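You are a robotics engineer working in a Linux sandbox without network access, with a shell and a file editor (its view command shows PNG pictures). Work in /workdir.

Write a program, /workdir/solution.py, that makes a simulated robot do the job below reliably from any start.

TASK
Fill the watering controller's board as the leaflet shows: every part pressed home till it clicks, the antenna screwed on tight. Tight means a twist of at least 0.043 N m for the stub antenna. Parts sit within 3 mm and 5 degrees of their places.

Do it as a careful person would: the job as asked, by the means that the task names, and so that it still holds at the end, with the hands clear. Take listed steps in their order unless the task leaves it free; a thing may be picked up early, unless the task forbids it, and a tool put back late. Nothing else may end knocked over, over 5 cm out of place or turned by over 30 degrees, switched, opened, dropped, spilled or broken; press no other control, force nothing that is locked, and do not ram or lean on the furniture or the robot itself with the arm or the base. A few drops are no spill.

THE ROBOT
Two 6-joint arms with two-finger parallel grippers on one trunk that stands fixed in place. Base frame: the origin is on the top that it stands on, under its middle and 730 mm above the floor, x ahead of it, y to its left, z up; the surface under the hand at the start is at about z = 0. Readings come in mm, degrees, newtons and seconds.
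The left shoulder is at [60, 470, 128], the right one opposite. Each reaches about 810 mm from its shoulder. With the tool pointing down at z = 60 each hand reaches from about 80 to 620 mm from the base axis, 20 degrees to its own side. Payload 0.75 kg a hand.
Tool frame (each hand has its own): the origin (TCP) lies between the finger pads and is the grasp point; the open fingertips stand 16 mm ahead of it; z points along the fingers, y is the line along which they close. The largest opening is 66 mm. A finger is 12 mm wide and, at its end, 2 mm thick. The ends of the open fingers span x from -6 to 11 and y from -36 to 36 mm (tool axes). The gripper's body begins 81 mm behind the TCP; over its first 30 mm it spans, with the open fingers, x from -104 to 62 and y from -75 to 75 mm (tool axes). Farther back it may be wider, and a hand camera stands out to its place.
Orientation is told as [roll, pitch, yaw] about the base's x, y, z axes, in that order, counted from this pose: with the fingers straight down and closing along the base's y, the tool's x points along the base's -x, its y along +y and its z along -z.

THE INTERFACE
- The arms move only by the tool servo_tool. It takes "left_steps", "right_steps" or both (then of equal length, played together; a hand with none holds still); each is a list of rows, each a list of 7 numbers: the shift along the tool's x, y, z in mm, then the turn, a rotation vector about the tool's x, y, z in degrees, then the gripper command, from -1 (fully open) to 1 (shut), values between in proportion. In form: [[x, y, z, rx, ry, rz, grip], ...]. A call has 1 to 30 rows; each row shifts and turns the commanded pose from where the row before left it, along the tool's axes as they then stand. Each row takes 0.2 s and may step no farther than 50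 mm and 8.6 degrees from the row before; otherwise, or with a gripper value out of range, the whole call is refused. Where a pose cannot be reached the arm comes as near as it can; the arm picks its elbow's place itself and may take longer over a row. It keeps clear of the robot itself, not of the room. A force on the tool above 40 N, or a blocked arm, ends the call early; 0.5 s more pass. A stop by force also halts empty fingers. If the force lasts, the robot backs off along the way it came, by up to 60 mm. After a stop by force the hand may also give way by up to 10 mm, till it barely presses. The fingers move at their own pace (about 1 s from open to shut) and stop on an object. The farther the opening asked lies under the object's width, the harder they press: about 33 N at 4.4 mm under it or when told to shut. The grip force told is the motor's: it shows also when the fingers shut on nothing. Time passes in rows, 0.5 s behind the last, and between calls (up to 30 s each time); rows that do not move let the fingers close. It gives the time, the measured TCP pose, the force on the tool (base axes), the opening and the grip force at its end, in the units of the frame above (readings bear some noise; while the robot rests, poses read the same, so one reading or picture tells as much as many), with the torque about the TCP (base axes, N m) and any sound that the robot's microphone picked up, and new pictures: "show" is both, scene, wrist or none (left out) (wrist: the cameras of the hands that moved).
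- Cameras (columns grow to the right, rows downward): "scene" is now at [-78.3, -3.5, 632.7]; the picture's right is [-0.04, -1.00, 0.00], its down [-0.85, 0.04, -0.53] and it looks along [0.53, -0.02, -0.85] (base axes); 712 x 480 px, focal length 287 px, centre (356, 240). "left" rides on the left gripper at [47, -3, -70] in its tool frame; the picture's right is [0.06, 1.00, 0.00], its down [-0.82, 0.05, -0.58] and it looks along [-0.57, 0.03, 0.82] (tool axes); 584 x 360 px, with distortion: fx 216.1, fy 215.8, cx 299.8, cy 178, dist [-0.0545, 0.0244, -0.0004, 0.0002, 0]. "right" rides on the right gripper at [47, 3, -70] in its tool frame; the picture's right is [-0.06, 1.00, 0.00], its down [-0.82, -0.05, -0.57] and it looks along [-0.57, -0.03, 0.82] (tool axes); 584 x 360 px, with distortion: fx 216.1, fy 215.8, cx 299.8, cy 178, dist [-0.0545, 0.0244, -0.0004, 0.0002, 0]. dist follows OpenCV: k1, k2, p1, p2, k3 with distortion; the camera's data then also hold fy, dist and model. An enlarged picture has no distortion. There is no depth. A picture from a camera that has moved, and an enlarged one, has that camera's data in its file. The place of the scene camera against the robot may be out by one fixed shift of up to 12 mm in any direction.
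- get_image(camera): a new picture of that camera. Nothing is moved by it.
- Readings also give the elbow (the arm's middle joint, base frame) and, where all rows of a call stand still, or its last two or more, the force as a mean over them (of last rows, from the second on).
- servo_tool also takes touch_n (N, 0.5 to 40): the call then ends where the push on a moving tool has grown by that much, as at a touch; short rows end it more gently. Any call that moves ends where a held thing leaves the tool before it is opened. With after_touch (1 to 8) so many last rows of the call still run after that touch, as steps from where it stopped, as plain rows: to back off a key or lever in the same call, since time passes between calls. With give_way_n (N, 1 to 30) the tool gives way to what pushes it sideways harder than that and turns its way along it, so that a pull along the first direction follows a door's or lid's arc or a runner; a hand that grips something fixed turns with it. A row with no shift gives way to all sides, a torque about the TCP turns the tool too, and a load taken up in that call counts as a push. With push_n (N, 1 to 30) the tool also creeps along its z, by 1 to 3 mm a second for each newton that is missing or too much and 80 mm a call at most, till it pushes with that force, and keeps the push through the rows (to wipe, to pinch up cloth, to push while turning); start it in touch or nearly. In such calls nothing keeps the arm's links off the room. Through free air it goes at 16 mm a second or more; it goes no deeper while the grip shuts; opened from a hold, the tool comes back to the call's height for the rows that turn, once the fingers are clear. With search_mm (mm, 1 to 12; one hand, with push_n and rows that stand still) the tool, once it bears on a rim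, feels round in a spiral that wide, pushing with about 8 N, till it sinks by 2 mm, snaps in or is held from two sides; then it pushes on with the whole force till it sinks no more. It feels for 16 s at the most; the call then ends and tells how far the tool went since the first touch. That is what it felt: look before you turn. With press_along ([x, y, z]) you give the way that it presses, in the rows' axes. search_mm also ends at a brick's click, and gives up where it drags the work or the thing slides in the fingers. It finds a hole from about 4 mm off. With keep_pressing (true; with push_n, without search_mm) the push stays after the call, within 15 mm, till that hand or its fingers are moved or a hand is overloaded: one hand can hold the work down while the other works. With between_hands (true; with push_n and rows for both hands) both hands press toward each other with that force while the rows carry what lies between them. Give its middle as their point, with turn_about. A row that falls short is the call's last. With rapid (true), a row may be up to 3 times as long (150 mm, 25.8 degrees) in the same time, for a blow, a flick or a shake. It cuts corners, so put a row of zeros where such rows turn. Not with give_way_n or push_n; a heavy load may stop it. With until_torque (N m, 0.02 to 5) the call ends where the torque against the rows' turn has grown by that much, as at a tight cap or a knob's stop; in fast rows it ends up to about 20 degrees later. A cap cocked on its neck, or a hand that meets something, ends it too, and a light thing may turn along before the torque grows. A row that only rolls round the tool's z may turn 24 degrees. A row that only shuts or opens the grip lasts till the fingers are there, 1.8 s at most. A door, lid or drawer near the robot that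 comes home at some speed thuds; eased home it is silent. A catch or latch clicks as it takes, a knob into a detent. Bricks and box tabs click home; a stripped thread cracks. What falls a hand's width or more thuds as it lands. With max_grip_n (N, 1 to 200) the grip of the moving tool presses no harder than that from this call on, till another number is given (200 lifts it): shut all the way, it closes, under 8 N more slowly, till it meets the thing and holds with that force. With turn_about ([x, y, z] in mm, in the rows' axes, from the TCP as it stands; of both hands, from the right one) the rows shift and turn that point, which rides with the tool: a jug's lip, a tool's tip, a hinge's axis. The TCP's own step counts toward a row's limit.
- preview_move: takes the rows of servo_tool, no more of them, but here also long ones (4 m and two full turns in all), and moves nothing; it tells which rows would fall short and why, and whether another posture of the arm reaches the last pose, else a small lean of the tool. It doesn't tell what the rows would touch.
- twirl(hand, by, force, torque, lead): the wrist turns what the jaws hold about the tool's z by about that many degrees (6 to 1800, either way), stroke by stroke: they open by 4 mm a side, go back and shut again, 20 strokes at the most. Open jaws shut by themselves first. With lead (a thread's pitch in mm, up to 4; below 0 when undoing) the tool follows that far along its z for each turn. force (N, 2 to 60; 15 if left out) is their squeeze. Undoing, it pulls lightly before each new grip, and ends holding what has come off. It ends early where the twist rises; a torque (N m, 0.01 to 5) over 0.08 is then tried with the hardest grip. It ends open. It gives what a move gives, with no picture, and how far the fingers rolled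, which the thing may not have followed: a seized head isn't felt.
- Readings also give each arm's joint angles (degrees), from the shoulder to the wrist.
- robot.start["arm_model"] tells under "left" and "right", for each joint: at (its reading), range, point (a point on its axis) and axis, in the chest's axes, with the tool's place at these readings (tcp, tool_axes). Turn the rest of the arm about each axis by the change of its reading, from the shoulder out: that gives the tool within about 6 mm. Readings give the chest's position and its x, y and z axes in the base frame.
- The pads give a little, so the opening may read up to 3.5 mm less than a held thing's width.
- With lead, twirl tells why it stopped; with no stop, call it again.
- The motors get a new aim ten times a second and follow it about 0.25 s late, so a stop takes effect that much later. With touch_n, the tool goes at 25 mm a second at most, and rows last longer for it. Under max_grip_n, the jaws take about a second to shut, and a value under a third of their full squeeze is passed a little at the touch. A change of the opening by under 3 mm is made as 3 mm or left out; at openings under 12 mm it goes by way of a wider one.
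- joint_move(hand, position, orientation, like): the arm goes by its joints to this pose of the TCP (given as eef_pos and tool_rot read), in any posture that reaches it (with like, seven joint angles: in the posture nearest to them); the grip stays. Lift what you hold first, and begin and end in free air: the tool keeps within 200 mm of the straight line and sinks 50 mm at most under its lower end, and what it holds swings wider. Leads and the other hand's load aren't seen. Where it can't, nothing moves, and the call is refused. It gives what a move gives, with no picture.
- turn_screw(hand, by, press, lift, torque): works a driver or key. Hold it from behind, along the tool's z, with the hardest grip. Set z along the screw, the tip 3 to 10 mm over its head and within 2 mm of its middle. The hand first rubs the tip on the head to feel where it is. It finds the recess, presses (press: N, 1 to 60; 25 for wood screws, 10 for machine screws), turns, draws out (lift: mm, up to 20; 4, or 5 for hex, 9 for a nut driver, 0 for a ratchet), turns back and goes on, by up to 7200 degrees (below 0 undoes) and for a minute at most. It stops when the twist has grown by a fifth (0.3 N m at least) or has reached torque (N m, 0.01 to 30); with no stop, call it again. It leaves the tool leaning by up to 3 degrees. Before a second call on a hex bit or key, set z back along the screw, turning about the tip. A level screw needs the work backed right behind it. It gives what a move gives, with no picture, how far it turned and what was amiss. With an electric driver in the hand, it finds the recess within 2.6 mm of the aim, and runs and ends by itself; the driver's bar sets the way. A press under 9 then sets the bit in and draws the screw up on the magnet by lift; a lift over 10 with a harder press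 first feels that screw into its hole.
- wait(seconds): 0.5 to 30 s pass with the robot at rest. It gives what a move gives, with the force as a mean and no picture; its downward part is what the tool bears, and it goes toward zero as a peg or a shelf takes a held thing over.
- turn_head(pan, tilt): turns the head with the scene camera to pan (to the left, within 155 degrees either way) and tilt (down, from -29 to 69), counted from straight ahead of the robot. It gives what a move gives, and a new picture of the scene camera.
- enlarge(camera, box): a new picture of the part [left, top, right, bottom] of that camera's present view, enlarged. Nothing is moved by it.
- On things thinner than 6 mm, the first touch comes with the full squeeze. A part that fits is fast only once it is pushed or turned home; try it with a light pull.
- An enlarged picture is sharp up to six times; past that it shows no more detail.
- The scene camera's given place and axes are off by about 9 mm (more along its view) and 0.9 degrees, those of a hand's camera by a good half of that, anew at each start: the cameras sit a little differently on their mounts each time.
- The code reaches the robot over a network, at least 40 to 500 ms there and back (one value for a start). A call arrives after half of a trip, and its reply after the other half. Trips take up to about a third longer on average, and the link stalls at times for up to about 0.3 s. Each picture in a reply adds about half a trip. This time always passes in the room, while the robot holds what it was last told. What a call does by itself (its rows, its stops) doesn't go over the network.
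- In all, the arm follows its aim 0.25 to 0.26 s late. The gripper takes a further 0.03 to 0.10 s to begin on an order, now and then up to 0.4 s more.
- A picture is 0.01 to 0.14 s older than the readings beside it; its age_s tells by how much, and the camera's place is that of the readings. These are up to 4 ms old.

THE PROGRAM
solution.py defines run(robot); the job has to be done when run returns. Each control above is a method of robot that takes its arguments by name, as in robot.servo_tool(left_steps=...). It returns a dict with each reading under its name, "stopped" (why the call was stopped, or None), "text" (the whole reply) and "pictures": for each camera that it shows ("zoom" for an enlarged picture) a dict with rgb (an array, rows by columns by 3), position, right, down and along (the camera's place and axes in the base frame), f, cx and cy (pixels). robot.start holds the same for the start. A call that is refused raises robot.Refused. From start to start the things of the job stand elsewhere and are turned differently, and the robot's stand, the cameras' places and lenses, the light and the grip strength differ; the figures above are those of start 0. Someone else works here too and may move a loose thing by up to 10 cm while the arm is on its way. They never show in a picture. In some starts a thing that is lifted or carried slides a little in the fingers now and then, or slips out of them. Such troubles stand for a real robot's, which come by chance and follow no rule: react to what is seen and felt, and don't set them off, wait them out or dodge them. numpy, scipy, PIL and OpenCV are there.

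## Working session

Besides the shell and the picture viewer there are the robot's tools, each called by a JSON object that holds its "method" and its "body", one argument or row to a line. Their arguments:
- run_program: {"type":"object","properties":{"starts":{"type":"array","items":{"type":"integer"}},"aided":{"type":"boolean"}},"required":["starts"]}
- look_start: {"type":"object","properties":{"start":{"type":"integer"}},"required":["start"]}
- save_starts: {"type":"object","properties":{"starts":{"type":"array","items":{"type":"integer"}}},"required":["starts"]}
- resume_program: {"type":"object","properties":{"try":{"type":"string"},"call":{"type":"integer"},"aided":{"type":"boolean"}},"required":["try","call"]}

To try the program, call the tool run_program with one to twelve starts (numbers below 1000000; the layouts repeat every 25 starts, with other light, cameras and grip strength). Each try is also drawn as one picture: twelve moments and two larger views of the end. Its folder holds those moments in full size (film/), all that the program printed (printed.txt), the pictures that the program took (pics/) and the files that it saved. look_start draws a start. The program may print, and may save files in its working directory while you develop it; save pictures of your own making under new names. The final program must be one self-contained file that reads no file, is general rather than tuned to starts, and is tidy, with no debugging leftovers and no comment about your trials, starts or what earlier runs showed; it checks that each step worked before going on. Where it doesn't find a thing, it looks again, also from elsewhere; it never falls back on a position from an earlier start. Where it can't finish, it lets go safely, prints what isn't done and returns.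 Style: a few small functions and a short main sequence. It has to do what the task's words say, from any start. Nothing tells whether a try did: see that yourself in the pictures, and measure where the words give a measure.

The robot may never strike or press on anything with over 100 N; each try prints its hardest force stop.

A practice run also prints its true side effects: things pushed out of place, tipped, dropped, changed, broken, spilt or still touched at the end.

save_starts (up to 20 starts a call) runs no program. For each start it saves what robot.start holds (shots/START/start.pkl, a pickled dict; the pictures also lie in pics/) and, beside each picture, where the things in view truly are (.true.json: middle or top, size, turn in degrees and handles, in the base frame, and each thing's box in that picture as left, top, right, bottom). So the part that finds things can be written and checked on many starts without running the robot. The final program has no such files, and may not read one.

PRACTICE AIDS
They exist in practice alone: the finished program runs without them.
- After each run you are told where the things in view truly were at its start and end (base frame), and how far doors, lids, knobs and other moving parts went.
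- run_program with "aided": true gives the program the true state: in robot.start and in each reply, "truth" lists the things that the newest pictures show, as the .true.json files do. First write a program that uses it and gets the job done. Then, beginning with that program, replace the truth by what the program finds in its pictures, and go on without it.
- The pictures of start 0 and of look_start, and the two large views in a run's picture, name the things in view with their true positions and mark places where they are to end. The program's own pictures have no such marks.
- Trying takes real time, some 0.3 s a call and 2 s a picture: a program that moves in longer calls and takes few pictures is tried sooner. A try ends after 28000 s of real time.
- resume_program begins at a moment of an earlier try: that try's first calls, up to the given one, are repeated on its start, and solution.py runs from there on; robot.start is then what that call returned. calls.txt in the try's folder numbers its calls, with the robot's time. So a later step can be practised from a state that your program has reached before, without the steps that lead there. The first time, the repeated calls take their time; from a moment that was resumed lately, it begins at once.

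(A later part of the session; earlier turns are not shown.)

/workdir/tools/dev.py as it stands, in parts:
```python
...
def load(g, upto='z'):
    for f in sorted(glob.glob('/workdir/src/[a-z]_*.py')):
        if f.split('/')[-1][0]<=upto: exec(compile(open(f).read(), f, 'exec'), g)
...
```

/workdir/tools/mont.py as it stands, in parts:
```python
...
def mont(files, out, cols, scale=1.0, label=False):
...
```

```bash
cd /workdir; cat src/a_geom.py src/b_shapes.py
```

```text
"""Fill the watering controller's board in the leaflet's order.

Every thing is described by a few convex solids. Pictures are fitted to these shapes,
which gives each pose against the camera; grips and moves are planned on the same
shapes. Lengths are in mm, poses are 4 x 4 matrices, and a_b is the pose of b in a.
"""
import itertools
from dataclasses import dataclass, field

import cv2
import numpy as np
from numpy.linalg import inv, norm
from scipy.spatial import ConvexHull
from scipy.spatial.transform import Rotation


# ---------------------------------------------------------------- poses

def pose(at=(0, 0, 0), turn=np.eye(3)):
    T = np.eye(4)
    T[:3, :3], T[:3, 3] = turn, at
    return T


def rot(vector):
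    """Rotation matrix of a rotation vector in degrees."""
    return cv2.Rodrigues(np.radians(np.array(vector, float)))[0]


def rotvec(R):
    return Rotation.from_matrix(R[:3, :3]).as_rotvec(degrees=True)


def apply(T, points):
    return np.asarray(points, float) @ T[:3, :3].T + T[:3, 3]


def shifted(T, by):
    return pose(T[:3, 3] + by, T[:3, :3])


def apart(A, B):
    """Distance and angle between two poses."""
    return norm(A[:3, 3] - B[:3, 3]), norm(rotvec(A[:3, :3] @ B[:3, :3].T))


def unit(v):
    return v / np.maximum(norm(v, axis=-1, keepdims=True), 1e-9)


def turn_onto(a, b):
    """The smallest rotation that takes direction a to direction b."""
    axis = np.cross(a, b)
    angle = np.degrees(np.arctan2(norm(axis), np.dot(a, b)))
    return rot(angle * (unit(axis) if norm(axis) > 1e-6 else np.array([1.0, 0, 0])))


def sigmoid(x):
    return 0.5 + 0.5 * np.tanh(0.5 * x)


# ---------------------------------------------------------------- solids

class Solid:
    """The convex hull of some corners, in one colour. Marks along its edges serve the fits."""

    def __init__(self, corners, colour, marked=True):
        self.corners, self.colour, self.marked = np.array(corners, float), colour, marked
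        hull = ConvexHull(self.corners)
        self.planes, face = np.unique(hull.equations.round(5) + 0.0, axis=0, return_inverse=True)
        edges = [(*np.delete(hull.simplices[i], k), face[i], face[j])
                 for i, near in enumerate(hull.neighbors) for k, j in enumerate(near)
                 if i < j and face[i] != face[j]]
        self.ends, sides = np.array(edges)[:, :2], np.array(edges)[:, 2:]
        self.sides = self.planes[sides, :3]
        self.middle = (self.corners.min(0) + self.corners.max(0)) / 2
        self.radius = norm(self.corners - self.middle, axis=1).max()

    def moved(self, T):
        other = object.__new__(Solid)
        other.__dict__.update(self.__dict__)
        normals = self.planes[:, :3] @ T[:3, :3].T
        other.planes = np.c_[normals, self.planes[:, 3] - normals @ T[:3, 3]]
        other.corners, other.middle = apply(T, self.corners), apply(T, self.middle)
        other.sides = self.sides @ T[:3, :3].T
        return other

    def marks(self, spacing):
        """Points along the edges: the edge of each and the share of the way along it."""
        length = norm(self.corners[self.ends[:, 1]] - self.corners[self.ends[:, 0]], axis=1)
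        count = np.maximum(np.round(length / spacing).astype(int), 1)
        edge = np.repeat(np.arange(len(count)), count)
        return edge, (np.arange(count.sum()) - (np.cumsum(count) - count)[edge] + 0.5) / count[edge]

    def along(self, edge, share):
        a, b = self.corners[self.ends[edge, 0]], self.corners[self.ends[edge, 1]]
        return a + (b - a) * share[:, None], b - a

    def distance(self, points):
        """Signed distance of points from the solid (a lower bound near its corners)."""
        return (points @ self.planes[:, :3].T + self.planes[:, 3]).max(-1)


def prism(outline, z0, z1, colour, marked=True):
    return Solid([(x, y, z) for z in (z0, z1) for x, y in outline], colour, marked)


def box(x, y, width, depth, z0, z1, colour, corner=0.0, marked=True):
    """A box around (x, y); its upright edges may be rounded with the radius `corner`."""
    outline = []
    for k, (sx, sy) in enumerate(((1, 1), (-1, 1), (-1, -1), (1, -1))):
        for angle in np.radians(90 * k + np.array([0, 30, 60, 90] if corner else [0])):
            outline.append((x + sx * (width / 2 - corner) + corner * np.cos(angle),
                            y + sy * (depth / 2 - corner) + corner * np.sin(angle)))
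    return prism(outline, z0, z1, colour, marked)


def disc(x, y, across, z0, z1, colour, marked=True):
    angles = np.radians(np.arange(0, 360, 15))
    radius = across / 2 * 1.005
    return prism(np.c_[x + radius * np.cos(angles), y + radius * np.sin(angles)], z0, z1, colour, marked)


def moved(solids, T):
    return [s.moved(T) for s in solids]


def cast(solids, eye, rays):
    """For unit rays from the eye: the solid that each meets first (or -1) and how far off."""
    first, depth = np.full(len(rays), -1), np.full(len(rays), np.inf)
    for k, s in enumerate(solids):
        to = s.middle - eye
        near = np.flatnonzero(rays @ to > np.sqrt(max(to @ to - s.radius ** 2, 0)) - 1e-6)
        if len(near):
            slope = s.planes[:, :3] @ rays[near].T + 1e-12
            reach = -(s.planes[:, :3] @ eye + s.planes[:, 3])[:, None] / slope
            enter = np.where(slope < 0, reach, 0).max(0)
            hit = (enter < np.where(slope > 0, reach, np.inf).min(0)) & (enter < depth[near])
            first[near[hit]], depth[near[hit]] = k, enter[hit]
    return first, depth


# ---------------------------------------------------------------- the kit

# Tinted surfaces: hue, least strength, spread of hue. Grey ones: range of light, most tinge.
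HUES = {'red': (24, 0.5, 18), 'blue': (-98, 0.45, 25), 'green': (165, 0.4, 22), 'purple': (-65, 0.3, 22),
        'yellow': (79, 0.5, 14), 'teal': (-149, 0.45, 18), 'orange': (54, 0.65, 13), 'pink': (-2, 0.3, 20),
        'board': (180, 0.25, 30), 'brass': (65, 0.4, 20)}
GREYS = {'black': (-9, -0.55, 0.55), 'dark': (-9, -0.2, 0.45), 'light': (-0.3, 9, 0.3), 'bright': (0.1, 9, 0.35),
         'grey': (-9, 9, 0.35), 'screen': (-9, 0, 9), 'any': (-9, 9, 9)}

PLUG = 8.0  # height of a plug, which is also how deep it goes home
DECK = 9.6  # top of a module's circuit board


@dataclass
class Kind:
    """A kind of part. Its frame has z up from the plug's tip, and is the board's once seated."""
    solids: list
    handle: Solid
    seats: list
    outline: tuple
    sockets: list
    colour: str
    depth: float = PLUG
    round: bool = False

    def __post_init__(self):
        self.corners = np.vstack([s.corners for s in self.solids])
        self.middle = (self.corners.min(0) + self.corners.max(0)) / 2
        self.radius = norm(self.corners - self.middle, axis=1).max()
        self.skin = np.vstack([s.along(*s.marks(3.0))[0] for s in self.solids] + [self.corners])


def module(size, colour, pins, seats, handle, *others):
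    """A circuit board with a plug under each end; `pins` counts their columns, near end first."""
    plugs, sockets = [], []
    for side, count in zip((-1, 1), pins):
        offset, length = side * (max(size) / 2 - 5.5), count * 2.54 + 0.3
        x, y, w, d = (0, offset, length, 5.1) if size[1] > size[0] else (offset, 0, 5.1, length)
        plugs.append(box(x, y, w, d, 0, PLUG, 'black'))
        sockets.append(box(x, y, w + 4.2, d + 4.2, 0, 8.2, 'black'))
    solids = [box(0, 0, *size, PLUG, DECK, colour, 1.5), handle, *others, *plugs]
    return Kind(solids, handle, seats, np.add(size, 1.6), sockets, colour)


def block(body, plug, colour, socket, seats, outline, *others):
    handle = box(0, 0, *body, plug[2], 21, colour, 1.0)
    return Kind([handle, box(0, 0, *plug[:2], 0, plug[2], colour), *others], handle, seats, outline,
                [box(0, 0, plug[0] + 4.3, plug[1] + 4.3, 0, plug[2] + 0.2, socket)], colour, plug[2])


def label(x, y, width, depth):
    return box(x, y, width, depth, DECK, DECK + 0.02, 'any', marked=False)


def lid(x, y, width, depth, top):
    return box(x, y, width, depth, top - 0.05, top + 0.02, 'bright', 1.2, marked=False)


COLUMNS = (-112, -68, -24, 20)
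KNOB, WHIP = disc(0, 0, 20, 0, 16, 'grey'), disc(0, 0, 8, 24, 58, 'black')
KINDS = {
    'terminal block': block((20, 12), (18, 9, 8), 'green', 'green', [(x, 72) for x in COLUMNS], (23.6, 14.6),
                            *(box(x, -6, 3.5, 0.1, 10.6, 14.5, 'dark') for x in (-6, 0, 6))),
    'fuse': block((26, 12), (24, 10, 9), 'pink', 'black', [(64, 72)], (29.6, 15.6)),
    'relay': module((26, 46), 'red', (3, 6), [(x, 26) for x in COLUMNS],
                    box(0, 2, 15.5, 19, DECK, 23.6, 'blue'), label(0, -19, 19, 5)),
    'wireless board': module((26, 48), 'dark', (5, 2), [(108, 24)],
                             box(0, 2, 16, 22, DECK, 17.6, 'grey', 1.2), lid(0, 2, 16, 22, 17.6),
                             label(0, -20, 14, 5)),
    'power module': module((24, 42), 'yellow', (7, 4), [(64, 26)], box(0, 1, 16, 16, DECK, 22.6, 'black'),
                           disc(-5, 15, 7, DECK, 19.4, 'blue'), disc(5, 15, 7, DECK, 19.4, 'blue')),
    'soil board': module((22, 34), 'light', (2, 5), [(-17, -50)], box(0, 6, 10, 10, DECK, 18.6, 'blue'),
                         box(0, -5.4, 5, 5, DECK, 10.8, 'black')),
    'clock board': module((26, 38), 'blue', (5, 3), [(-60, -50)], disc(0, 4, 23, DECK, 15.1, 'black'),
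                          disc(0, 4, 20, 15.1, 17.5, 'any'), label(0, -15, 21, 5)),
    'main controller': module((34, 60), 'purple', (7, 10), [(-108, -46)],
                              box(0, 4, 20, 22, DECK, 17.6, 'grey', 1.2), lid(0, 4, 20, 22, 17.6),
                              box(0, 25, 9, 7.5, DECK, 12.8, 'grey', 1.2)),
    'alarm': module((32, 22), 'orange', (3, 2), [(104, -27)], disc(0, 2.5, 14.9, DECK, 18.4, 'dark'),
                    label(0, -7.5, 20, 4)),
    'display': module((46, 38), 'teal', (5, 9), [(36, -50)], box(0, 2, 40, 28, DECK, 16.6, 'dark'),
                      box(0, 2, 35, 23, 16.6, 16.7, 'screen')),
    'knob': Kind([KNOB], KNOB, [(82, -68), (118, -68)], (17.6, 17.6),
                 [box(0, 0, 13, 13, 0, 6.5, 'light'), disc(0, 0, 5.8, 6.5, 16.7, 'light')], 'grey', round=True),
    'antenna': Kind([disc(0, 0, 12, 0, 10, 'brass'), disc(0, 0, 10, 10, 24, 'black'), WHIP], WHIP, [(108, 73)],
                    (15.6, 15.6), [disc(0, 0, 9.4, 0, 7, 'brass', False), disc(0, 0, 6.3, 7, 14, 'brass', False)],
                    'black', round=True),
}


def board_solids():
    """The empty carrier board; its frame lies on the green face, x right and y away from the robot."""
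    solids = [box(0, 0, 270, 184, -1.6, 0, 'board', 4), box(0, 0, 286, 200, -11.6, -7.6, 'any', 10, False)]
    for kind in KINDS.values():
        w, d = kind.outline
        for x, y in kind.seats:
            solids += moved(kind.sockets, pose((x, y, 0)))
            for side in (-1, 1):
                solids += [box(x + side * w / 2, y, 0.02, d, 0, 0.01, 'line'),
                           box(x, y + side * d / 2, w, 0.02, 0, 0.01, 'line')]
    return solids


BOARD = board_solids()
```

```bash
cd /workdir; cat src/c_vision.py tools/dev.py tools/mont.py; cat tmp/cal_arm2.py
```

```text
# ---------------------------------------------------------------- pictures

class View:
    """A picture without distortion, its colours balanced so that the bench is a grey of 1."""

    def __init__(self, picture, grey):
        self.f, self.centre = picture['f'], np.array([picture['cx'] - 0.5, picture['cy'] - 0.5])
        self.read = pose(picture['position'], Rotation.from_matrix(
            np.c_[picture['right'], picture['down'], picture['along']]).as_matrix())
        self.rgb = picture['rgb'].astype(np.float32) / np.float32(grey)
        self.size = np.array(self.rgb.shape[1::-1])
        self.tones = tones(cv2.GaussianBlur(self.rgb, (0, 0), 0.7))

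    def pixels(self, points):
        points = np.asarray(points, float)
        return self.centre + self.f * points[..., :2] / np.maximum(points[..., 2:], 1)

    def rays(self, pixels):
        flat = (np.asarray(pixels, float) - self.centre) / self.f
        return unit(np.concatenate([flat, np.ones_like(flat[..., :1])], -1))

    def shows(self, pixels, margin=0):
        return ((pixels >= margin) & (pixels <= self.size - 1 - margin)).all(-1)

    def sample(self, pixels):
        return cv2.remap(self.tones, np.float32(pixels), None, cv2.INTER_LINEAR,
                         borderMode=cv2.BORDER_REPLICATE)


def tones(rgb):
    """Two chroma values and the logarithm of the brightness."""
    r, g, b = np.moveaxis(np.float32(rgb), -1, 0)
    level = (r + g + b) / 3 + 0.12
    return np.stack([(r - g) / level, (r + g - 2 * b) / (np.float32(1.732) * level), np.log(level / 1.12)], -1)


def bench_grey(rgb):
    """The colour of the plain surfaces in a picture."""
    pixels = np.float32(rgb[::3, ::3]).reshape(-1, 3) + 1
    level = pixels.mean(1)
    plain = (np.ptp(pixels, axis=1) < 0.4 * level) & (level > np.percentile(level, 35))
    return np.median(pixels[plain], axis=0)


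def likeness(tone, colour):
    """How well these tones suit a surface of that colour, from 0 to 1, in shade or glare."""
    strength, light = np.hypot(tone[..., 0], tone[..., 1]), tone[..., 2]
    if colour in GREYS:
        low, high, tinge = GREYS[colour]
        return sigmoid((light - low) / 0.1) * sigmoid((high - light) / 0.1) * sigmoid((tinge - strength) / 0.05)
    hue, weakest, spread = HUES[colour]
    off = (np.degrees(np.arctan2(tone[..., 1], tone[..., 0])) - hue + 180) % 360 - 180
    return sigmoid((strength - weakest) / (0.2 * weakest)) * np.exp(-0.5 * (off / spread) ** 4)


# ---------------------------------------------------------------- fitting shapes to edges

@dataclass
class Edges:
    """Marks on a shape's visible edges, and the evidence for an edge on a line across each."""
    points: np.ndarray
    pixels: np.ndarray
    normals: np.ndarray
    evidence: np.ndarray
    weight: np.ndarray
    source: np.ndarray


def visible_marks(view, solids, cam_thing, hiding, spacing):
    """Marks on the edges that the camera sees, with the solids on their inner and outer side."""
    eye, found = inv(cam_thing)[:3, 3], []
    for k, s in enumerate(solids):
        middle = apply(cam_thing, s.middle)
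        if s.marked and view.shows(view.pixels(middle), -1.5 * view.f * s.radius / max(middle[2], 1)):
            gap = spacing * norm(middle) / view.f
            edge, share = s.marks(gap)
            points, way = s.along(edge, share)
            facing = (s.sides[edge] * (eye - points)[:, None]).sum(2) > 0
            sharp = (s.sides[edge].prod(1).sum(1) < 0.5) & (s.colour != 'line')
            keep = facing.any(1) & (sharp | ~facing.all(1))
            found.append(np.c_[points, way, s.sides[edge].sum(1), np.minimum(norm(way, axis=1) / gap, 1),
                               np.full(len(edge), k), edge, share][keep])
    found = np.vstack(found) if found else np.zeros((0, 13))
    found = found[view.shows(view.pixels(apply(cam_thing, found[:, :3])), 3)]
    points, way = found[:, :3], unit(found[:, 3:6])
    sight = unit(points - eye)
    out = unit(np.cross(sight, way))
    out *= np.where((out * found[:, 6:9]).sum(1) < 0, -1, 1)[:, None]
    far = norm(points - eye, axis=1)
    everything = solids + moved(hiding, inv(cam_thing))
    aside = out * 1.5 / view.f
    first, depth = cast(everything, eye, np.vstack([sight, unit(sight - aside), unit(sight + aside)]))
    first, depth = first.reshape(3, -1), depth.reshape(3, -1)
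    keep = (depth[0] > far - 0.15) & (first[1:] < len(solids)).all(0)
    return found[keep], out[keep], first[1, keep], first[2, keep]


def find_edges(view, solids, cam_thing, hiding, reach, spacing):
    found, out, inner, outer = visible_marks(view, solids, cam_thing, hiding, spacing)
    if len(found) < 8:
        return None
    points = found[:, :3]
    pixels = view.pixels(apply(cam_thing, points))
    tangents = unit(view.pixels(apply(cam_thing, points + 0.1 * unit(found[:, 3:6]))) - pixels)
    normals = tangents[:, ::-1] * [1, -1]
    outward = view.pixels(apply(cam_thing, points + 0.1 * out)) - pixels
    normals *= np.where((normals * outward).sum(1) < 0, -1, 1)[:, None]
    line = pixels[:, None] + np.arange(-reach - 3, reach + 4)[None, :, None] * normals[:, None]
    tone = sum(view.sample(line + side * tangents[:, None]) for side in (-1.5, 0, 1.5)) / 3

    def across(values, offset):
        return values[:, 3 + offset:values.shape[1] - 3 + offset]

    def suits(solid_index, offset):
        result = np.zeros((len(points), 2 * reach + 1))
        for colour in set(colours[solid_index]) - {None, 'line'}:
            rows = colours[solid_index] == colour
            result[rows] = likeness(across(tone, offset)[rows], colour)
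        return result

    colours = np.array([s.colour for s in solids] + [None])
    step = norm((across(tone, 1) - across(tone, -1)) * [0.6, 0.6, 1], axis=2)
    inside, outside = suits(inner, -3), np.where(outer[:, None] < 0, 1 - 0.7 * suits(inner, 3), suits(outer, 3))
    crease = colours[inner] == colours[outer]
    evidence = step / (step + 0.08) * (0.25 + 0.75 * inside) * (0.4 + 0.6 * outside)
    printed = colours[found[:, 10].astype(int)] == 'line'
    light = tone[..., 2]
    ridge = np.maximum(across(light, 0) - np.maximum(across(light, -3), across(light, 3)), 0)
    evidence[printed] = (ridge / (ridge + 0.25))[printed]
    sharpness = np.where(printed[:, None], across(light, 0), step)
    peak = (sharpness >= np.roll(sharpness, 1, 1)) & (sharpness > np.roll(sharpness, -1, 1))
    before, after = np.roll(sharpness, 1, 1), np.roll(sharpness, -1, 1)
    exact = np.arange(-reach, reach + 1) + np.clip(
        0.5 * (before - after) / np.minimum(before - 2 * sharpness + after, -1e-6), -0.5, 0.5)
    peak[:, [0, -1]] = False
    weight = found[:, 9] * np.where(crease & ~printed, 0.35, 1)
    return Edges(points, pixels, normals, np.stack([evidence * peak * view.shows(across(line, 0)), exact]),
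                 weight, found[:, 10:])


def match_edges(view, edges, cam_thing, blur):
    """For each mark the likeliest edge: the miss in pixels, its trust, and the miss's slopes."""
    points = apply(cam_thing, edges.points)
    offset = ((view.pixels(points) - edges.pixels) * edges.normals).sum(1)
    miss = edges.evidence[1] - offset[:, None]
    trust = edges.evidence[0] ** 2 * np.exp(-0.5 * (miss / blur) ** 2)
    rows, best = np.arange(len(points)), trust.argmax(1)
    pull = np.c_[edges.normals, -(edges.normals * points[:, :2]).sum(1) / points[:, 2]] * view.f / points[:, 2:]
    slopes = np.c_[pull, np.radians(np.cross(points - cam_thing[:3, 3], pull))]
    return miss[rows, best], trust[rows, best] / (trust[rows, best] + 0.04), slopes


@dataclass
class Fit:
    pose: np.ndarray
    score: float = 0.0
    marks: float = 0.0
    spread: np.ndarray = field(default_factory=lambda: np.full(6, np.inf))


def fit(view, solids, guess, reach=10, doubt=(20, 20), hiding=(), spacing=7):
    """Refine a pose in the camera's frame. `doubt` is the guess's uncertainty in mm and degrees."""
    T, hiding = guess, list(hiding)
    prior = np.diag(np.repeat(1 / np.square(doubt), 3))
    for reach in [r for r in (reach, reach // 2) if r > 4] + [4, 3]:
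        edges = find_edges(view, solids, T, hiding, reach, spacing)
        if edges is None:
            return Fit(guess)
        for blur in np.maximum(reach * np.array([0.6, 0.45, 0.35, 0.25]), 0.8):
            miss, trust, slopes = match_edges(view, edges, T, blur)
            weight = trust * edges.weight / (1 + (miss / blur) ** 2) / blur ** 2 * 0.25
            normal = slopes.T @ (slopes * weight[:, None]) + prior
            strayed = np.r_[T[:3, 3] - guess[:3, 3], rotvec(T @ inv(guess))]
            step = np.linalg.solve(normal, slopes.T @ (weight * miss) - prior @ strayed)
            T = pose(T[:3, 3] + step[:3], rot(step[3:]) @ T[:3, :3])
    trust = match_edges(view, edges, T, 0.8)[1]
    return Fit(T, np.average(trust, weights=edges.weight), edges.weight.sum(), np.sqrt(np.diag(inv(normal))))


# ---------------------------------------------------------------- searching

def edge_directions(image, faint):
    """Cosine and sine of twice each edge's direction; edges under `faint` fade out."""
    gx, gy = (np.atleast_3d(cv2.Sobel(image, cv2.CV_32F, *order, scale=0.25)) for order in ((1, 0), (0, 1)))
    xx, yy, xy = (gx * gx).sum(2), (gy * gy).sum(2), (gx * gy).sum(2)
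    return (xx - yy) / (xx + yy + faint ** 2), 2 * xy / (xx + yy + faint ** 2)


class Patch:
    """A coarse cut-out of a view, against which a shape is tried in many poses."""

    def __init__(self, view, point, radius, grain=1.0):
        self.view, self.step = view, max(grain * view.f / point[2], 1.0)
        ticks = np.arange(-int(radius / grain), int(radius / grain) + 1) * self.step
        self.grid = view.pixels(point) + np.stack(np.meshgrid(ticks, ticks), -1)
        soft = tones(cv2.GaussianBlur(view.rgb, (0, 0), 0.4 * self.step))
        self.tones = cv2.remap(soft, np.float32(self.grid), None, cv2.INTER_LINEAR, borderMode=cv2.BORDER_REPLICATE)
        self.known = np.float32(view.shows(self.grid))
        self.votes = {}
        self.lines = [line * self.known for line in edge_directions(self.tones * np.float32([0.6, 0.6, 1]), 0.1)]

    def hide(self, solids):
        first = cast(solids, np.zeros(3), self.view.rays(self.grid).reshape(-1, 3))[0]
        self.known *= first.reshape(self.known.shape) < 0
        self.lines = [line * self.known for line in self.lines]

    def vote(self, colour):
        if colour not in self.votes:
            like = likeness(self.tones, colour)
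            common = np.average(like, weights=self.known + 1e-6)
            self.votes[colour] = np.float32(np.log((0.9 * like + 0.1) / (0.9 * max(common, 0.2) + 0.1)) * self.known)
        return self.votes[colour]

    def best_place(self, solids, cam_thing):
        """Slide the shape over the patch: the best score, and the pose carried to that place."""
        view = self.view
        corners = view.pixels(apply(cam_thing, np.vstack([s.corners for s in solids])))
        low = np.clip((corners.min(0) - self.grid[0, 0]) / self.step - 1, 0, len(self.grid) - 2).astype(int)
        high = np.clip((corners.max(0) - self.grid[0, 0]) / self.step + 3, low + 2, len(self.grid)).astype(int)
        pixels = self.grid[low[1]:high[1], low[0]:high[0]]
        thing_cam = inv(cam_thing)
        first = cast(solids, thing_cam[:3, 3], view.rays(pixels).reshape(-1, 3) @ thing_cam[:3, :3].T)[0]
        colours = sorted({s.colour for s in solids})
        drawn = np.array([colours.index(s.colour) for s in solids] + [-1])[first].reshape(pixels.shape[:2])
        areas = np.float32(drawn[..., None] == np.arange(len(colours)))
        layers = [(self.vote(c), areas[..., k]) for k, c in enumerate(colours)]
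        layers += [(3 * seen, line) for seen, line in zip(self.lines, edge_directions(areas, 0.4))]
        total = sum(cv2.matchTemplate(seen, drawing, cv2.TM_CCORR) for seen, drawing in layers)
        _, score, _, place = cv2.minMaxLoc(total)
        centre = view.pixels(cam_thing[:3, 3])
        swing = turn_onto(view.rays(centre), view.rays(centre + (place - low) * self.step))
        return score, pose(turn=swing) @ cam_thing
import sys, glob, pickle, json, time
import numpy as np, cv2
np.set_printoptions(precision=2, suppress=True, linewidth=170)
def load(g, upto='z'):
    for f in sorted(glob.glob('/workdir/src/[a-z]_*.py')):
        if f.split('/')[-1][0]<=upto: exec(compile(open(f).read(), f, 'exec'), g)
def draw(g, view, rgb, solids, T, hiding=(), col=(0,255,255), img=None):
    im=np.ascontiguousarray(rgb.copy()) if img is None else img
    e=g['find_edges'](view,solids,T,list(hiding),3,4)
    if e is not None:
        tr=g['match_edges'](view,e,T,.8)[1]
        for p,t in zip(e.pixels,tr):
            cv2.circle(im,(int(p[0]*16),int(p[1]*16)),12,col if t>.5 else (255,0,0),-1,cv2.LINE_AA,4)
    return im
import sys
from PIL import Image, ImageDraw
def mont(files, out, cols, scale=1.0, label=False):
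    ims=[Image.open(f).convert('RGB') if isinstance(f,str) else Image.fromarray(f) for f in files]
    ims=[i.resize((int(i.width*scale),int(i.height*scale)),Image.LANCZOS) for i in ims]
    w=max(i.width for i in ims);h=max(i.height for i in ims)
    rows=(len(ims)+cols-1)//cols
    M=Image.new('RGB',(w*cols,h*rows))
    for k,i in enumerate(ims):
        if label and isinstance(files[k],str): ImageDraw.Draw(i).text((2,2),files[k].split('/')[-1],fill=(255,255,0))
        M.paste(i,(k%cols*w,k//cols*h))
    M.save(out)
if __name__=='__main__':
    mont(sys.argv[4:],sys.argv[1],int(sys.argv[2]),float(sys.argv[3]),True)
import sys; sys.path.insert(0,'tools')
from dev import *
load(globals(),'c')
from scipy.optimize import least_squares
res=pickle.load(open('tmp/arm.pkl','rb'))
def fk(q,s):
    A=rot([0,0,s*q[0]]); up=A@rot([0,q[1]+11.31,0])@[0,0,305.94]; F=A@rot([0,q[1]+q[2],0]); R=F@rot([0,0,s*q[3]])@rot([0,q[4],0])@rot([0,0,s*q[5]])
    return pose(np.array([60,-470*s,128])+up+F[:,2]*300+R[:,2]*199.8,R)
def diff(A,B): return np.r_[A[:3,3]-B[:3,3],rotvec(A@inv(B))]
def six(x): return pose(x[:3],rot(x[3:]))
def grav(q,s):
    def U(q):
        T=fk(q,s); el=128+305.94*np.cos(np.radians(q[1]+11.31)); w=T[2,3]-200*T[2,2]
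        return .5*el+.9*(el+w)/2+.9*(T[2,3]-110*T[2,2]-10*T[2,0])
    return np.array([(U(q+np.eye(6)[i]*.01)-U(q))/np.radians(.01) for i in range(6)])*9.81e-3
for (st,h),rows in res.items():
    s=-1 if h=='left' else 1
    rows=[r for r in rows if r['score']>.6]
    for r in rows:
        q0=np.delete(r['r'][h+'_joint angles'],2)
        r['q']=least_squares(lambda q:np.r_[diff(fk(q,s),r['tool']),(q-q0)*.5],q0).x; r['dq']=r['q']-q0
        r['qc']=least_squares(lambda q:diff(fk(q,s),pose(*r['cmd'])),q0).x; r['g']=grav(r['q'],s)
    mount=inv(rows[0]['tool'])@rows[0]['read']
    print(st,h,'fk-read',np.abs([r['dq'] for r in rows]).max(0))
    for mode in (0,1,2):
        def f(x):
            e=[]
            for r in rows:
                q=r['q']+x[:6]+(mode>0)*x[18:24]*r['g']+(mode>1)*x[24:30]*np.tanh(r['g']*10)
                e.append(diff(six(x[12:18])@fk(q,s)@mount@six(x[6:12]),r['cam'])*[1,1,1,4,4,4])
            return np.r_[np.ravel(e),x*.1,x[12:18]*[0,0,0,5,5,1]]
        o=least_squares(f,np.zeros(30)); e=o.fun[:6*len(rows)].reshape(-1,6)/[1,1,1,4,4,4]
        print('  ',mode,'rms',e.std(0),'off',o.x[:6],'mount',o.x[6:12],'base',o.x[12:15], ('flex',o.x[19:23]) if mode==1 else '',('play',o.x[25:29]) if mode>1 else '')
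    if st==0:
        for r in rows[:12]: print('     ',r['q'].round(),r['q']-r['qc'],r['g'])
```

```bash
cd /workdir; cat solution.py; cat tmp/cal_arm.py; python tmp/cal_arm2.py | head -60
```

```text
import numpy as np, time, pickle
from scipy.spatial.transform import Rotation as Rot
R0=np.diag([-1.,1,-1])
def proj(c, p):
    d=np.array(p)-c['position']
    return np.array([c['cx']+c['f']*d@c['right']/(d@c['along']), c['cy']+c['f']*d@c['down']/(d@c['along'])])
def run(robot):
    out=[]; st={}
    def keep(r): st['r']={k:v for k,v in r.items() if k not in('pictures','text')}; return r
    def rec(tag,r,h=None):
        out.append(dict(tag=tag,hand=h,pic=list(r['pictures'].values())[0],read=st['r'],cmd=st.get('cmd')))
    def jm(h,p,R):
        st['cmd']=(p,R@R0)
        return keep(robot.joint_move(hand=h,position=list(map(float,p)),orientation=Rot.from_matrix(R).as_euler('xyz',degrees=True).tolist()))
    park={'left':[250,520,330],'right':[250,-520,330]}
    for h in park: jm(h,park[h],np.eye(3))
    r=keep(robot.turn_head(pan=0,tilt=58)); truth=r['truth']; c=r['pictures']['scene']; rec('scene',r)
    board=[t for t in truth if t['name']=='carrier board'][0]['centre']
    w=712*c['f']/1150; hh=w*480/712
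    for x in (200,420):
        for y in (300,0,-300):
            u,v=proj(c,[x,y,15]); u=np.clip(u,w/2,712-w/2)
            rec('tile',robot.enlarge(camera='scene',box=[u-w/2,v-hh/2,u+w/2,v+hh/2]))
    for h in park:
        s=1 if h=='left' else -1
        jm(h,[330,s*300,150],np.eye(3))
        for g in (-1,-.4,.2,.6,1):
            keep(robot.servo_tool(**{h+'_steps':[[0,0,0,0,0,0,g]]*5}))
            rec('finger',robot.enlarge(camera=h,box=[154,70,446,250]),h)
        keep(robot.servo_tool(**{h+'_steps':[[0,0,0,0,0,0,-1]]*3}))
        rng=np.random.default_rng(1)
        n=0
        while n<22:
            p=np.array(board)+[rng.uniform(-60,70),rng.uniform(-90,90),0]
            yaw=rng.uniform(-180,180); lean=rng.normal(size=3)*[18,18,0]
            R=Rot.from_rotvec(lean,degrees=True).as_matrix()@Rot.from_euler('z',yaw,degrees=True).as_matrix()
            if np.linalg.norm(lean)>40: continue
            pos=p-R@R0@[10,0,rng.uniform(75,130)]
            try: jm(h,pos,R)
            except robot.Refused: continue
            n+=1
            rec('board',robot.enlarge(camera=h,box=[130,0,470,210]),h)
        jm(h,park[h],np.eye(3))
    r=keep(robot.turn_head(pan=0,tilt=35)); c=r['pictures']['scene']
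    p=np.array([300,-60,380.]); ray=p-c['position']; ray[1]=0; ray/=np.linalg.norm(ray); z=np.array([0,-1.,0])
    if board[:2]==[329,-65]:
      for x,g in ((ray,-1),(np.cross(ray,z),-1),(-np.cross(ray,z),-1),(ray,1)):
        R=np.c_[x,np.cross(z,x),z]@R0
        try: jm('left',p,R)
        except robot.Refused as e: print(e); continue
        keep(robot.servo_tool(left_steps=[[0,0,0,0,0,0,g]]*5))
        u,v=proj(c,p-z*80); rec('body',robot.enlarge(camera='scene',box=[u-119,v-80,u+119,v+80]),'left')
    pickle.dump(dict(out=out,truth=truth,model=robot.start['arm_model'],start={k:v for k,v in robot.start.items() if k!='pictures'}),open('data.pkl','wb'))
import sys; sys.path.insert(0,'tools')
from dev import *
load(globals(),'c')
import os
R0=np.diag([-1.,1,-1])
def tcp(r,h): return pose(r[h+'_eef_pos'],Rotation.from_euler('xyz',r[h+'_tool_rot'],degrees=True).as_matrix()@R0)
def fingers(g):
    return [Solid([(x*w,s*(g/2+y),z) for w,y0,y1,z in ((8,-.5,3,17),(31,4,30,-42),(31,4,30,-75)) for x in(-1,1) for y in(y0,y1)],'black') for s in(-1,1)]
coarse=[s for s in BOARD[2:] if s.colour!='line']
res={}
for st in (0,2,4,8):
    P=pickle.load(open(f'runs/008_start{st}/data.pkl','rb'))
    b=[t for t in P['truth'] if t['name']=='carrier board'][0]
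    Bd=pose([*b['centre'][:2],24],rot([0,0,b['yaw']]))
    for h in ('left','right'):
        rows=[]
        grey=bench_grey([d for d in P['out'] if d['tag']=='finger' and d['hand']==h][0]['pic']['rgb'])
        for d in P['out']:
            if d['tag']!='board' or d['hand']!=h: continue
            v=View(d['pic'],grey); T0=inv(v.read)@Bd; tool=tcp(d['read'],h)
            hid=moved(fingers(66),inv(v.read)@tool)
            ray=v.rays(v.size/2); c=ray*(T0[:3,3]@T0[:3,2])/(ray@T0[:3,2])
            pa=Patch(v,c,130,1.5); pa.hide(hid)
            mid=apply(inv(T0),c); near=[s for s in coarse if norm((s.middle-mid)[:2])<80]
            cs=[pa.best_place(near,pose(turn=rot(ray*dz))@T0) for dz in (-4,0,4)]
            f=fit(v,BOARD,max(cs,key=lambda c:c[0])[1],reach=20,hiding=hid)
            rows.append(dict(score=f.score,cam=Bd@inv(f.pose),read=v.read,tool=tool,r=d['read'],cmd=d['cmd'],spread=f.spread))
        res[st,h]=rows
        print(st,h,np.array([r['score'] for r in rows]))
pickle.dump(res,open('tmp/arm.pkl','wb'))
0 left fk-read [0.06 0.14 0.12 0.09 0.12 0.09]
   0 rms [0.18 0.15 0.26 0.07 0.1  0.08] off [-0.19  0.18  0.25  0.25 -0.13 -1.32] mount [ 2.79 -1.41 -6.41 -0.08  0.23 -1.02] base [1.22 0.33 0.5 ]  
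   1 rms [0.17 0.15 0.25 0.06 0.1  0.08] off [-0.19  0.23  0.13  0.25 -0.13 -1.32] mount [ 2.8  -1.26 -6.68 -0.06  0.24 -1.02] base [ 1.15  0.53 -0.11] ('flex', array([ 0.01, -0.02,  0.21,  0.23])) 
   2 rms [0.16 0.16 0.25 0.06 0.1  0.08] off [-0.19  0.11  0.06  0.25 -0.13 -1.32] mount [ 2.8  -1.25 -6.69 -0.06  0.24 -1.01] base [ 1.15  0.53 -0.16]  ('play', array([-0.11, -0.06,  0.02,  0.05]))
      [ 43.  28.  73.  29.  77. -91.] [-0.18  0.23  1.12 -0.32 -0.29  0.03] [ 0.   -8.35 -3.94  0.44 -0.    0.  ]
      [ 73.  43.  43. -11.  85. -60.] [ 0.13  0.43  0.93  0.36  0.13 -0.36] [ 0.   -9.76 -4.12 -0.08 -0.15  0.02]
      [ 73.  21.  92. -31.  55. -77.] [-0.14  1.91 -0.11  0.1   0.3   0.31] [ 0.   -7.54 -3.88 -0.24 -0.13  0.02]
      [ 55.  39.  51.   8.  76. -33.] [ 0.06  0.29  1.09 -0.35 -0.06  0.  ] [ 0.   -9.56 -4.23  0.16 -0.25  0.  ]
      [ 72.  38.  61. -15.  84. 140.] [-0.22  2.15  0.02  0.43 -0.23 -0.08] [ 0.   -9.05 -3.82 -0.26  0.11 -0.01]
      [  77.   29.   81.  -23.   68. -145.] [-0.28  1.99 -0.01  0.25 -0.03  0.18] [ 0.   -8.15 -3.71 -0.24  0.06 -0.03]
      [  65.   51.   28.  171. -102.    3.] [ 0.09  0.62  0.47  0.06  0.07 -0.31] [ 0.   -9.89 -3.79 -0.11 -0.09 -0.01]
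      [ 61.  33.  62. 174. -82.  -1.] [ 0.02  2.2  -0.25  0.14 -0.25  0.19] [ 0.   -8.74 -3.92 -0.08 -0.04 -0.01]
      [  73.   50.   36.  165. -103.   92.] [-0.04  0.33  1.05  0.14  0.28 -0.29] [ 0.   -9.9  -3.84 -0.11 -0.12 -0.01]
      [ 69.  39.  64. 157. -56. -86.] [ 0.18  2.18  0.11  0.45 -0.21  0.28] [ 0.   -9.46 -4.16 -0.33  0.24 -0.03]
      [ 62.  38.  57. 168. -78. -13.] [ 0.25  2.38  0.67 -0.11 -0.12 -0.2 ] [ 0.   -9.19 -3.97 -0.18  0.01 -0.02]
      [ 73.  39.  57. 159. -85. -96.] [-0.09  0.44  0.69  0.56 -0.05 -0.05] [ 0.   -9.27 -3.96 -0.36 -0.    0.  ]
0 right fk-read [0.07 0.13 0.13 0.09 0.09 0.1 ]
   0 rms [0.38 0.29 0.29 0.08 0.1  0.11] off [ 0.14 -0.07 -0.09  0.55 -2.24  2.04] mount [ 1.54 -2.45 -3.54 -0.54  0.01  0.87] base [-4.58  0.85  2.51]  
   1 rms [0.38 0.28 0.28 0.08 0.09 0.11] off [ 0.13 -0.03  0.03  0.57 -2.23  2.03] mount [ 1.53 -2.33 -3.73 -0.53  0.02  0.87] base [-4.69  0.64  2.  ] ('flex', array([0.01, 0.05, 0.18, 0.01])) 
   2 rms [0.38 0.28 0.27 0.08 0.09 0.11] off [ 0.14 -0.01  0.    0.56 -2.23  2.04] mount [ 1.53 -2.34 -3.72 -0.53  0.02  0.87] base [-4.68  0.65  2.02]  ('play', array([ 0.01, -0.  , -0.01,  0.03]))
      [  53.   33.   60.    8.   94. -136.] [-0.12  0.26  0.99 -0.29 -0.27  0.18] [ 0.   -8.62 -3.82  0.17  0.15  0.  ]
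      [  68.   21.   82.  -15.   79. -157.] [ 0.01  1.91 -0.25  0.35  0.29  0.18] [ 0.   -7.47 -3.76 -0.17  0.11 -0.02]
      [  39.   48.   45.   24.  119. -124.] [-0.18  0.33  0.97 -0.39 -0.45 -0.28] [ 0.   -9.45 -3.53  0.34  0.41 -0.01]
      [  76.   43.   55.  -30.   87. -116.] [ 0.01  2.11  0.14  0.59  0.08 -0.18] [ 0.   -9.44 -3.84 -0.33  0.11 -0.03]
      [ 70.  27.  79. -13.  66.   8.] [ 0.06  2.12 -0.28 -0.08  0.45 -0.28] [ 0.   -8.29 -4.02 -0.16 -0.18  0.02]
      [ 77.  30.  77. -23.  71. -45.] [ 0.02  0.24  1.07  0.1  -0.29  0.58] [-0.   -8.47 -3.91 -0.22 -0.07  0.02]
      [ 61.  31.  67.  -6.  78. -59.] [-0.3   1.9   1.29 -0.33 -0.5   0.07] [ 0.   -8.66 -4.05 -0.   -0.11  0.01]
      [ 64.  49.  32.  -8.  99. -55.] [-0.13  0.57  0.59  0.1  -0.07  0.14] [ 0.   -9.96 -3.98 -0.04 -0.06  0.01]
      [  67.   20.   90.   -7.   57. -132.] [-0.12  1.82 -0.09 -0.07  0.42  0.38] [ 0.   -7.41 -3.87 -0.02 -0.12  0.01]
      [51. 21. 86. -5. 73. 89.] [ 0.09  0.31  0.73  0.04 -0.17 -0.27] [ 0.   -7.49 -3.82 -0.15 -0.01 -0.  ]
      [ 58.  17.  89.  -7.  65. -21.] [-0.02  1.77  0.14 -0.03  0.03  0.43] [ 0.   -7.31 -4.03 -0.05 -0.21  0.02]
      [ 67.  31.  76. -31.  80.  58.] [-0.23  0.27  0.97  0.47 -0.37 -0.2 ] [ 0.   -8.45 -3.8  -0.45  0.07  0.03]
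2 left fk-read [0.08 0.14 0.13 0.12 0.1  0.08]
   0 rms [0.14 0.17 0.13 0.06 0.06 0.04] off [-1.11 -0.01  0.29  3.53 -0.1  -0.56] mount [ 1.39  7.1   0.54  0.22  0.78 -0.24] base [0.6  3.17 1.26]  
   1 rms [0.13 0.16 0.13 0.04 0.05 0.04] off [-1.1  -0.02  0.39  3.55 -0.1  -0.56] mount [ 1.39  7.32  0.13  0.26  0.78 -0.24] base [0.45 3.47 0.38] ('flex', array([0.01, 0.04, 0.39, 0.17])) 
   2 rms [0.12 0.16 0.13 0.04 0.05 0.04] off [-1.1  -0.01  0.2   3.54 -0.1  -0.56] mount [ 1.39  7.31  0.13  0.27  0.78 -0.24] base [0.45 3.47 0.38]  ('play', array([ 0.01, -0.2 , -0.04,  0.01]))
2 right fk-read [0.06 0.09 0.14 0.09 0.08 0.09]
   0 rms [0.34 0.61 0.28 0.31 0.14 0.07] off [ 1.43  0.47 -0.06 -3.75 -2.97 -0.8 ] mount [-1.78  2.1  -1.05 -0.3  -0.41  0.52] base [-5.61  4.27 -2.1 ]  
   1 rms [0.27 0.61 0.3  0.26 0.15 0.09] off [ 1.43 -0.12  0.03 -3.71 -2.79 -0.83] mount [-1.83  2.65 -1.93 -0.25 -0.42  0.54] base [-5.32  4.61 -4.88] ('flex', array([-0.03,  0.  ,  0.64,  0.58])) 
   2 rms [0.28 0.61 0.3  0.25 0.14 0.1 ] off [ 1.43 -0.05  0.01 -3.71 -2.8  -0.83] mount [-1.84  2.63 -1.88 -0.26 -0.43  0.54] base [-5.32  4.61 -4.79]  ('play', array([ 0.05, -0.01,  0.16, -0.05]))
4 left fk-read [0.05 0.13 0.16 0.1  0.15 0.1 ]
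   0 rms [0.26 0.29 0.29 0.04 0.11 0.11] off [-0.14  0.12 -0.24 -0.2   1.87  0.66] mount [-0.14  4.11  2.24 -0.17  0.3  -0.44] base [3.73 0.25 0.38]  
   1 rms [0.25 0.28 0.28 0.05 0.1  0.09] off [-0.13 -0.05 -0.15 -0.19  1.87  0.66] mount [-0.15  4.37  1.79 -0.14  0.3  -0.44] base [ 3.73  0.45 -0.85] ('flex', array([-0.01,  0.02,  0.33,  0.09])) 
   2 rms [0.24 0.29 0.28 0.05 0.1  0.09] off [-0.13 -0.03 -0.06 -0.19  1.87  0.65] mount [-0.14  4.39  1.77 -0.14  0.31 -0.44] base [ 3.73  0.44 -0.94]  ('play', array([0.03, 0.06, 0.03, 0.07]))
4 right fk-read [0.06 0.11 0.16 0.08 0.09 0.1 ]
   0 rms [0.6  0.4  0.23 0.1  0.09 0.11] off [ 0.46 -0.14 -0.12 -1.22  0.04 -1.52] mount [-1.08 -2.83 -5.91 -0.15  0.48 -0.47] base [-0.22  0.99  0.75]  
   1 rms [0.6  0.4  0.24 0.1  0.09 0.11] off [ 0.46 -0.04  0.04 -1.2   0.05 -1.52] mount [-1.08 -2.8  -5.98 -0.14  0.49 -0.47] base [-0.26  0.76  0.6 ] ('flex', array([ 0.01,  0.05,  0.1 , -0.04])) 
   2 rms [0.6  0.4  0.24 0.09 0.08 0.11] off [ 0.46 -0.03  0.07 -1.21  0.05 -1.52] mount [-1.08 -2.81 -6.   -0.13  0.49 -0.47] base [-0.25  0.74  0.53]  ('play', array([ 0.03, -0.07, -0.13, -0.03]))
8 left fk-read [0.1  0.15 0.13 0.07 0.12 0.11]
   0 rms [0.3  0.25 0.23 0.06 0.09 0.06] off [ 0.62  0.15  0.02 -1.89  0.04 -1.49] mount [ 1.    1.31 -4.99 -0.36 -0.49  0.47] base [ 0.04 -1.13  0.26]  
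   1 rms [0.3  0.25 0.22 0.06 0.08 0.06] off [ 0.62  0.16 -0.14 -1.88  0.04 -1.49] mount [ 1.    1.37 -5.09 -0.36 -0.49  0.47] base [ 0.03 -1.03 -0.05] ('flex', array([ 0.  , -0.04,  0.09,  0.04])) 
   2 rms [0.3  0.24 0.22 0.05 0.09 0.06] off [ 0.62  0.09 -0.09 -1.88  0.04 -1.48] mount [ 0.99  1.35 -5.07 -0.36 -0.5   0.47] base [ 0.03 -1.01  0.07]  ('play', array([-0.09,  0.09, -0.02, -0.12]))
8 right fk-read [0.06 0.12 0.15 0.08 0.11 0.09]
   0 rms [0.64 0.32 0.19 0.06 0.1  0.1 ] off [ 0.26 -0.1  -0.02 -0.24 -0.39 -0.01] mount [-1.99 -4.68 -3.64  0.14 -0.72  1.44] base [-0.79  0.42  1.46]  
   1 rms [0.63 0.34 0.18 0.06 0.09 0.1 ] off [ 0.26 -0.09  0.2  -0.21 -0.38 -0.01] mount [-1.98 -4.59 -3.79  0.15 -0.7   1.44] base [-0.87  0.12  0.89] ('flex', array([ 0.  ,  0.07,  0.26, -0.2 ])) 
   2 rms [0.63 0.34 0.19 0.06 0.09 0.1 ] off [ 0.26 -0.05  0.13 -0.22 -0.38 -0.01] mount [-1.98 -4.6  -3.8   0.15 -0.7   1.44] base [-0.86  0.11  0.87]  ('play', array([ 0.05, -0.13, -0.08, -0.01]))
```

View /workdir/start0/pics/000_scene.png

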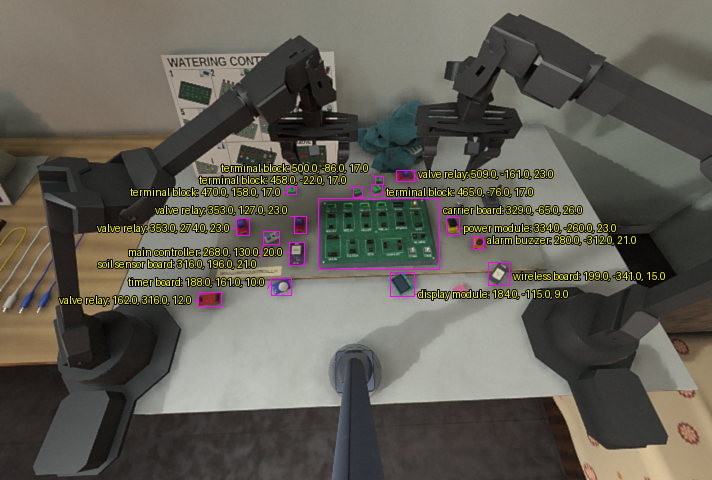

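```bash
cd /workdir; cat > tmp/t2.py <<'E'
import sys; sys.path.insert(0,'tools')
from dev import *
from mont import mont
P=pickle.load(open('runs/008_start0/data.pkl','rb'))
F=[d for d in P['out'] if d['tag']=='finger' and d['hand']=='left']
print([(d['read']['left_finger_gap'],d['pic']['rgb'].shape,d['pic']['f'],d['pic']['cx'],d['pic']['cy']) for d in F])
B=[d for d in P['out'] if d['tag']=='board' and d['hand']=='left']
mont([np.uint8(255*(F[i]['pic']['rgb']/255)**.6) for i in (0,2,4)]+[B[0]['pic']['rgb']],'tmp/a.png',2)
print(P['model']['left'])
E
python tmp/t2.py
```

```text
[(66.0, (359, 584, 3), 419.6, 291.7, 215.6), (46.0, (359, 584, 3), 419.6, 291.7, 215.6), (26.0, (359, 584, 3), 419.6, 291.7, 215.6), (13.0, (359, 584, 3), 419.6, 291.7, 215.6), (0.0, (359, 584, 3), 419.6, 291.7, 215.6)]
{'at': [55.15, 34.08, 0.0, 40.85, 0.02, 106.16, 54.77], 'range': [[-175.0, 175.0], [-104.0, 70.0], [0.0, 0.0], [2.0, 178.0], [-175.0, 175.0], [-105.0, 126.0], [-175.0, 175.0]], 'point': [[60.0, 470.0, -48.0], [60.0, 470.0, 0.0], [60.0, 470.0, 0.0], [184.2, 291.6, 215.2], [294.6, 133.1, 267.2], [349.7, 53.8, 293.2], [348.6, 55.4, 188.4]], 'axis': [[0.0, 0.0, -1.0], [0.8207, 0.5714, 0.0], [0.0, 0.0, 0.0], [0.8207, 0.5714, 0.0], [-0.5517, 0.7925, -0.2601], [0.8207, 0.5713, -0.0003], [0.0111, -0.0154, 0.9998]], 'slides': [False, False, False, False, False, False, False], 'tcp': [347.6, 56.9, 93.5], 'tool_axes': [[-0.9999, 0.0058, 0.0104], [0.006, 0.9999, 0.0154], [-0.0103, 0.0154, -0.9998]]}
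```

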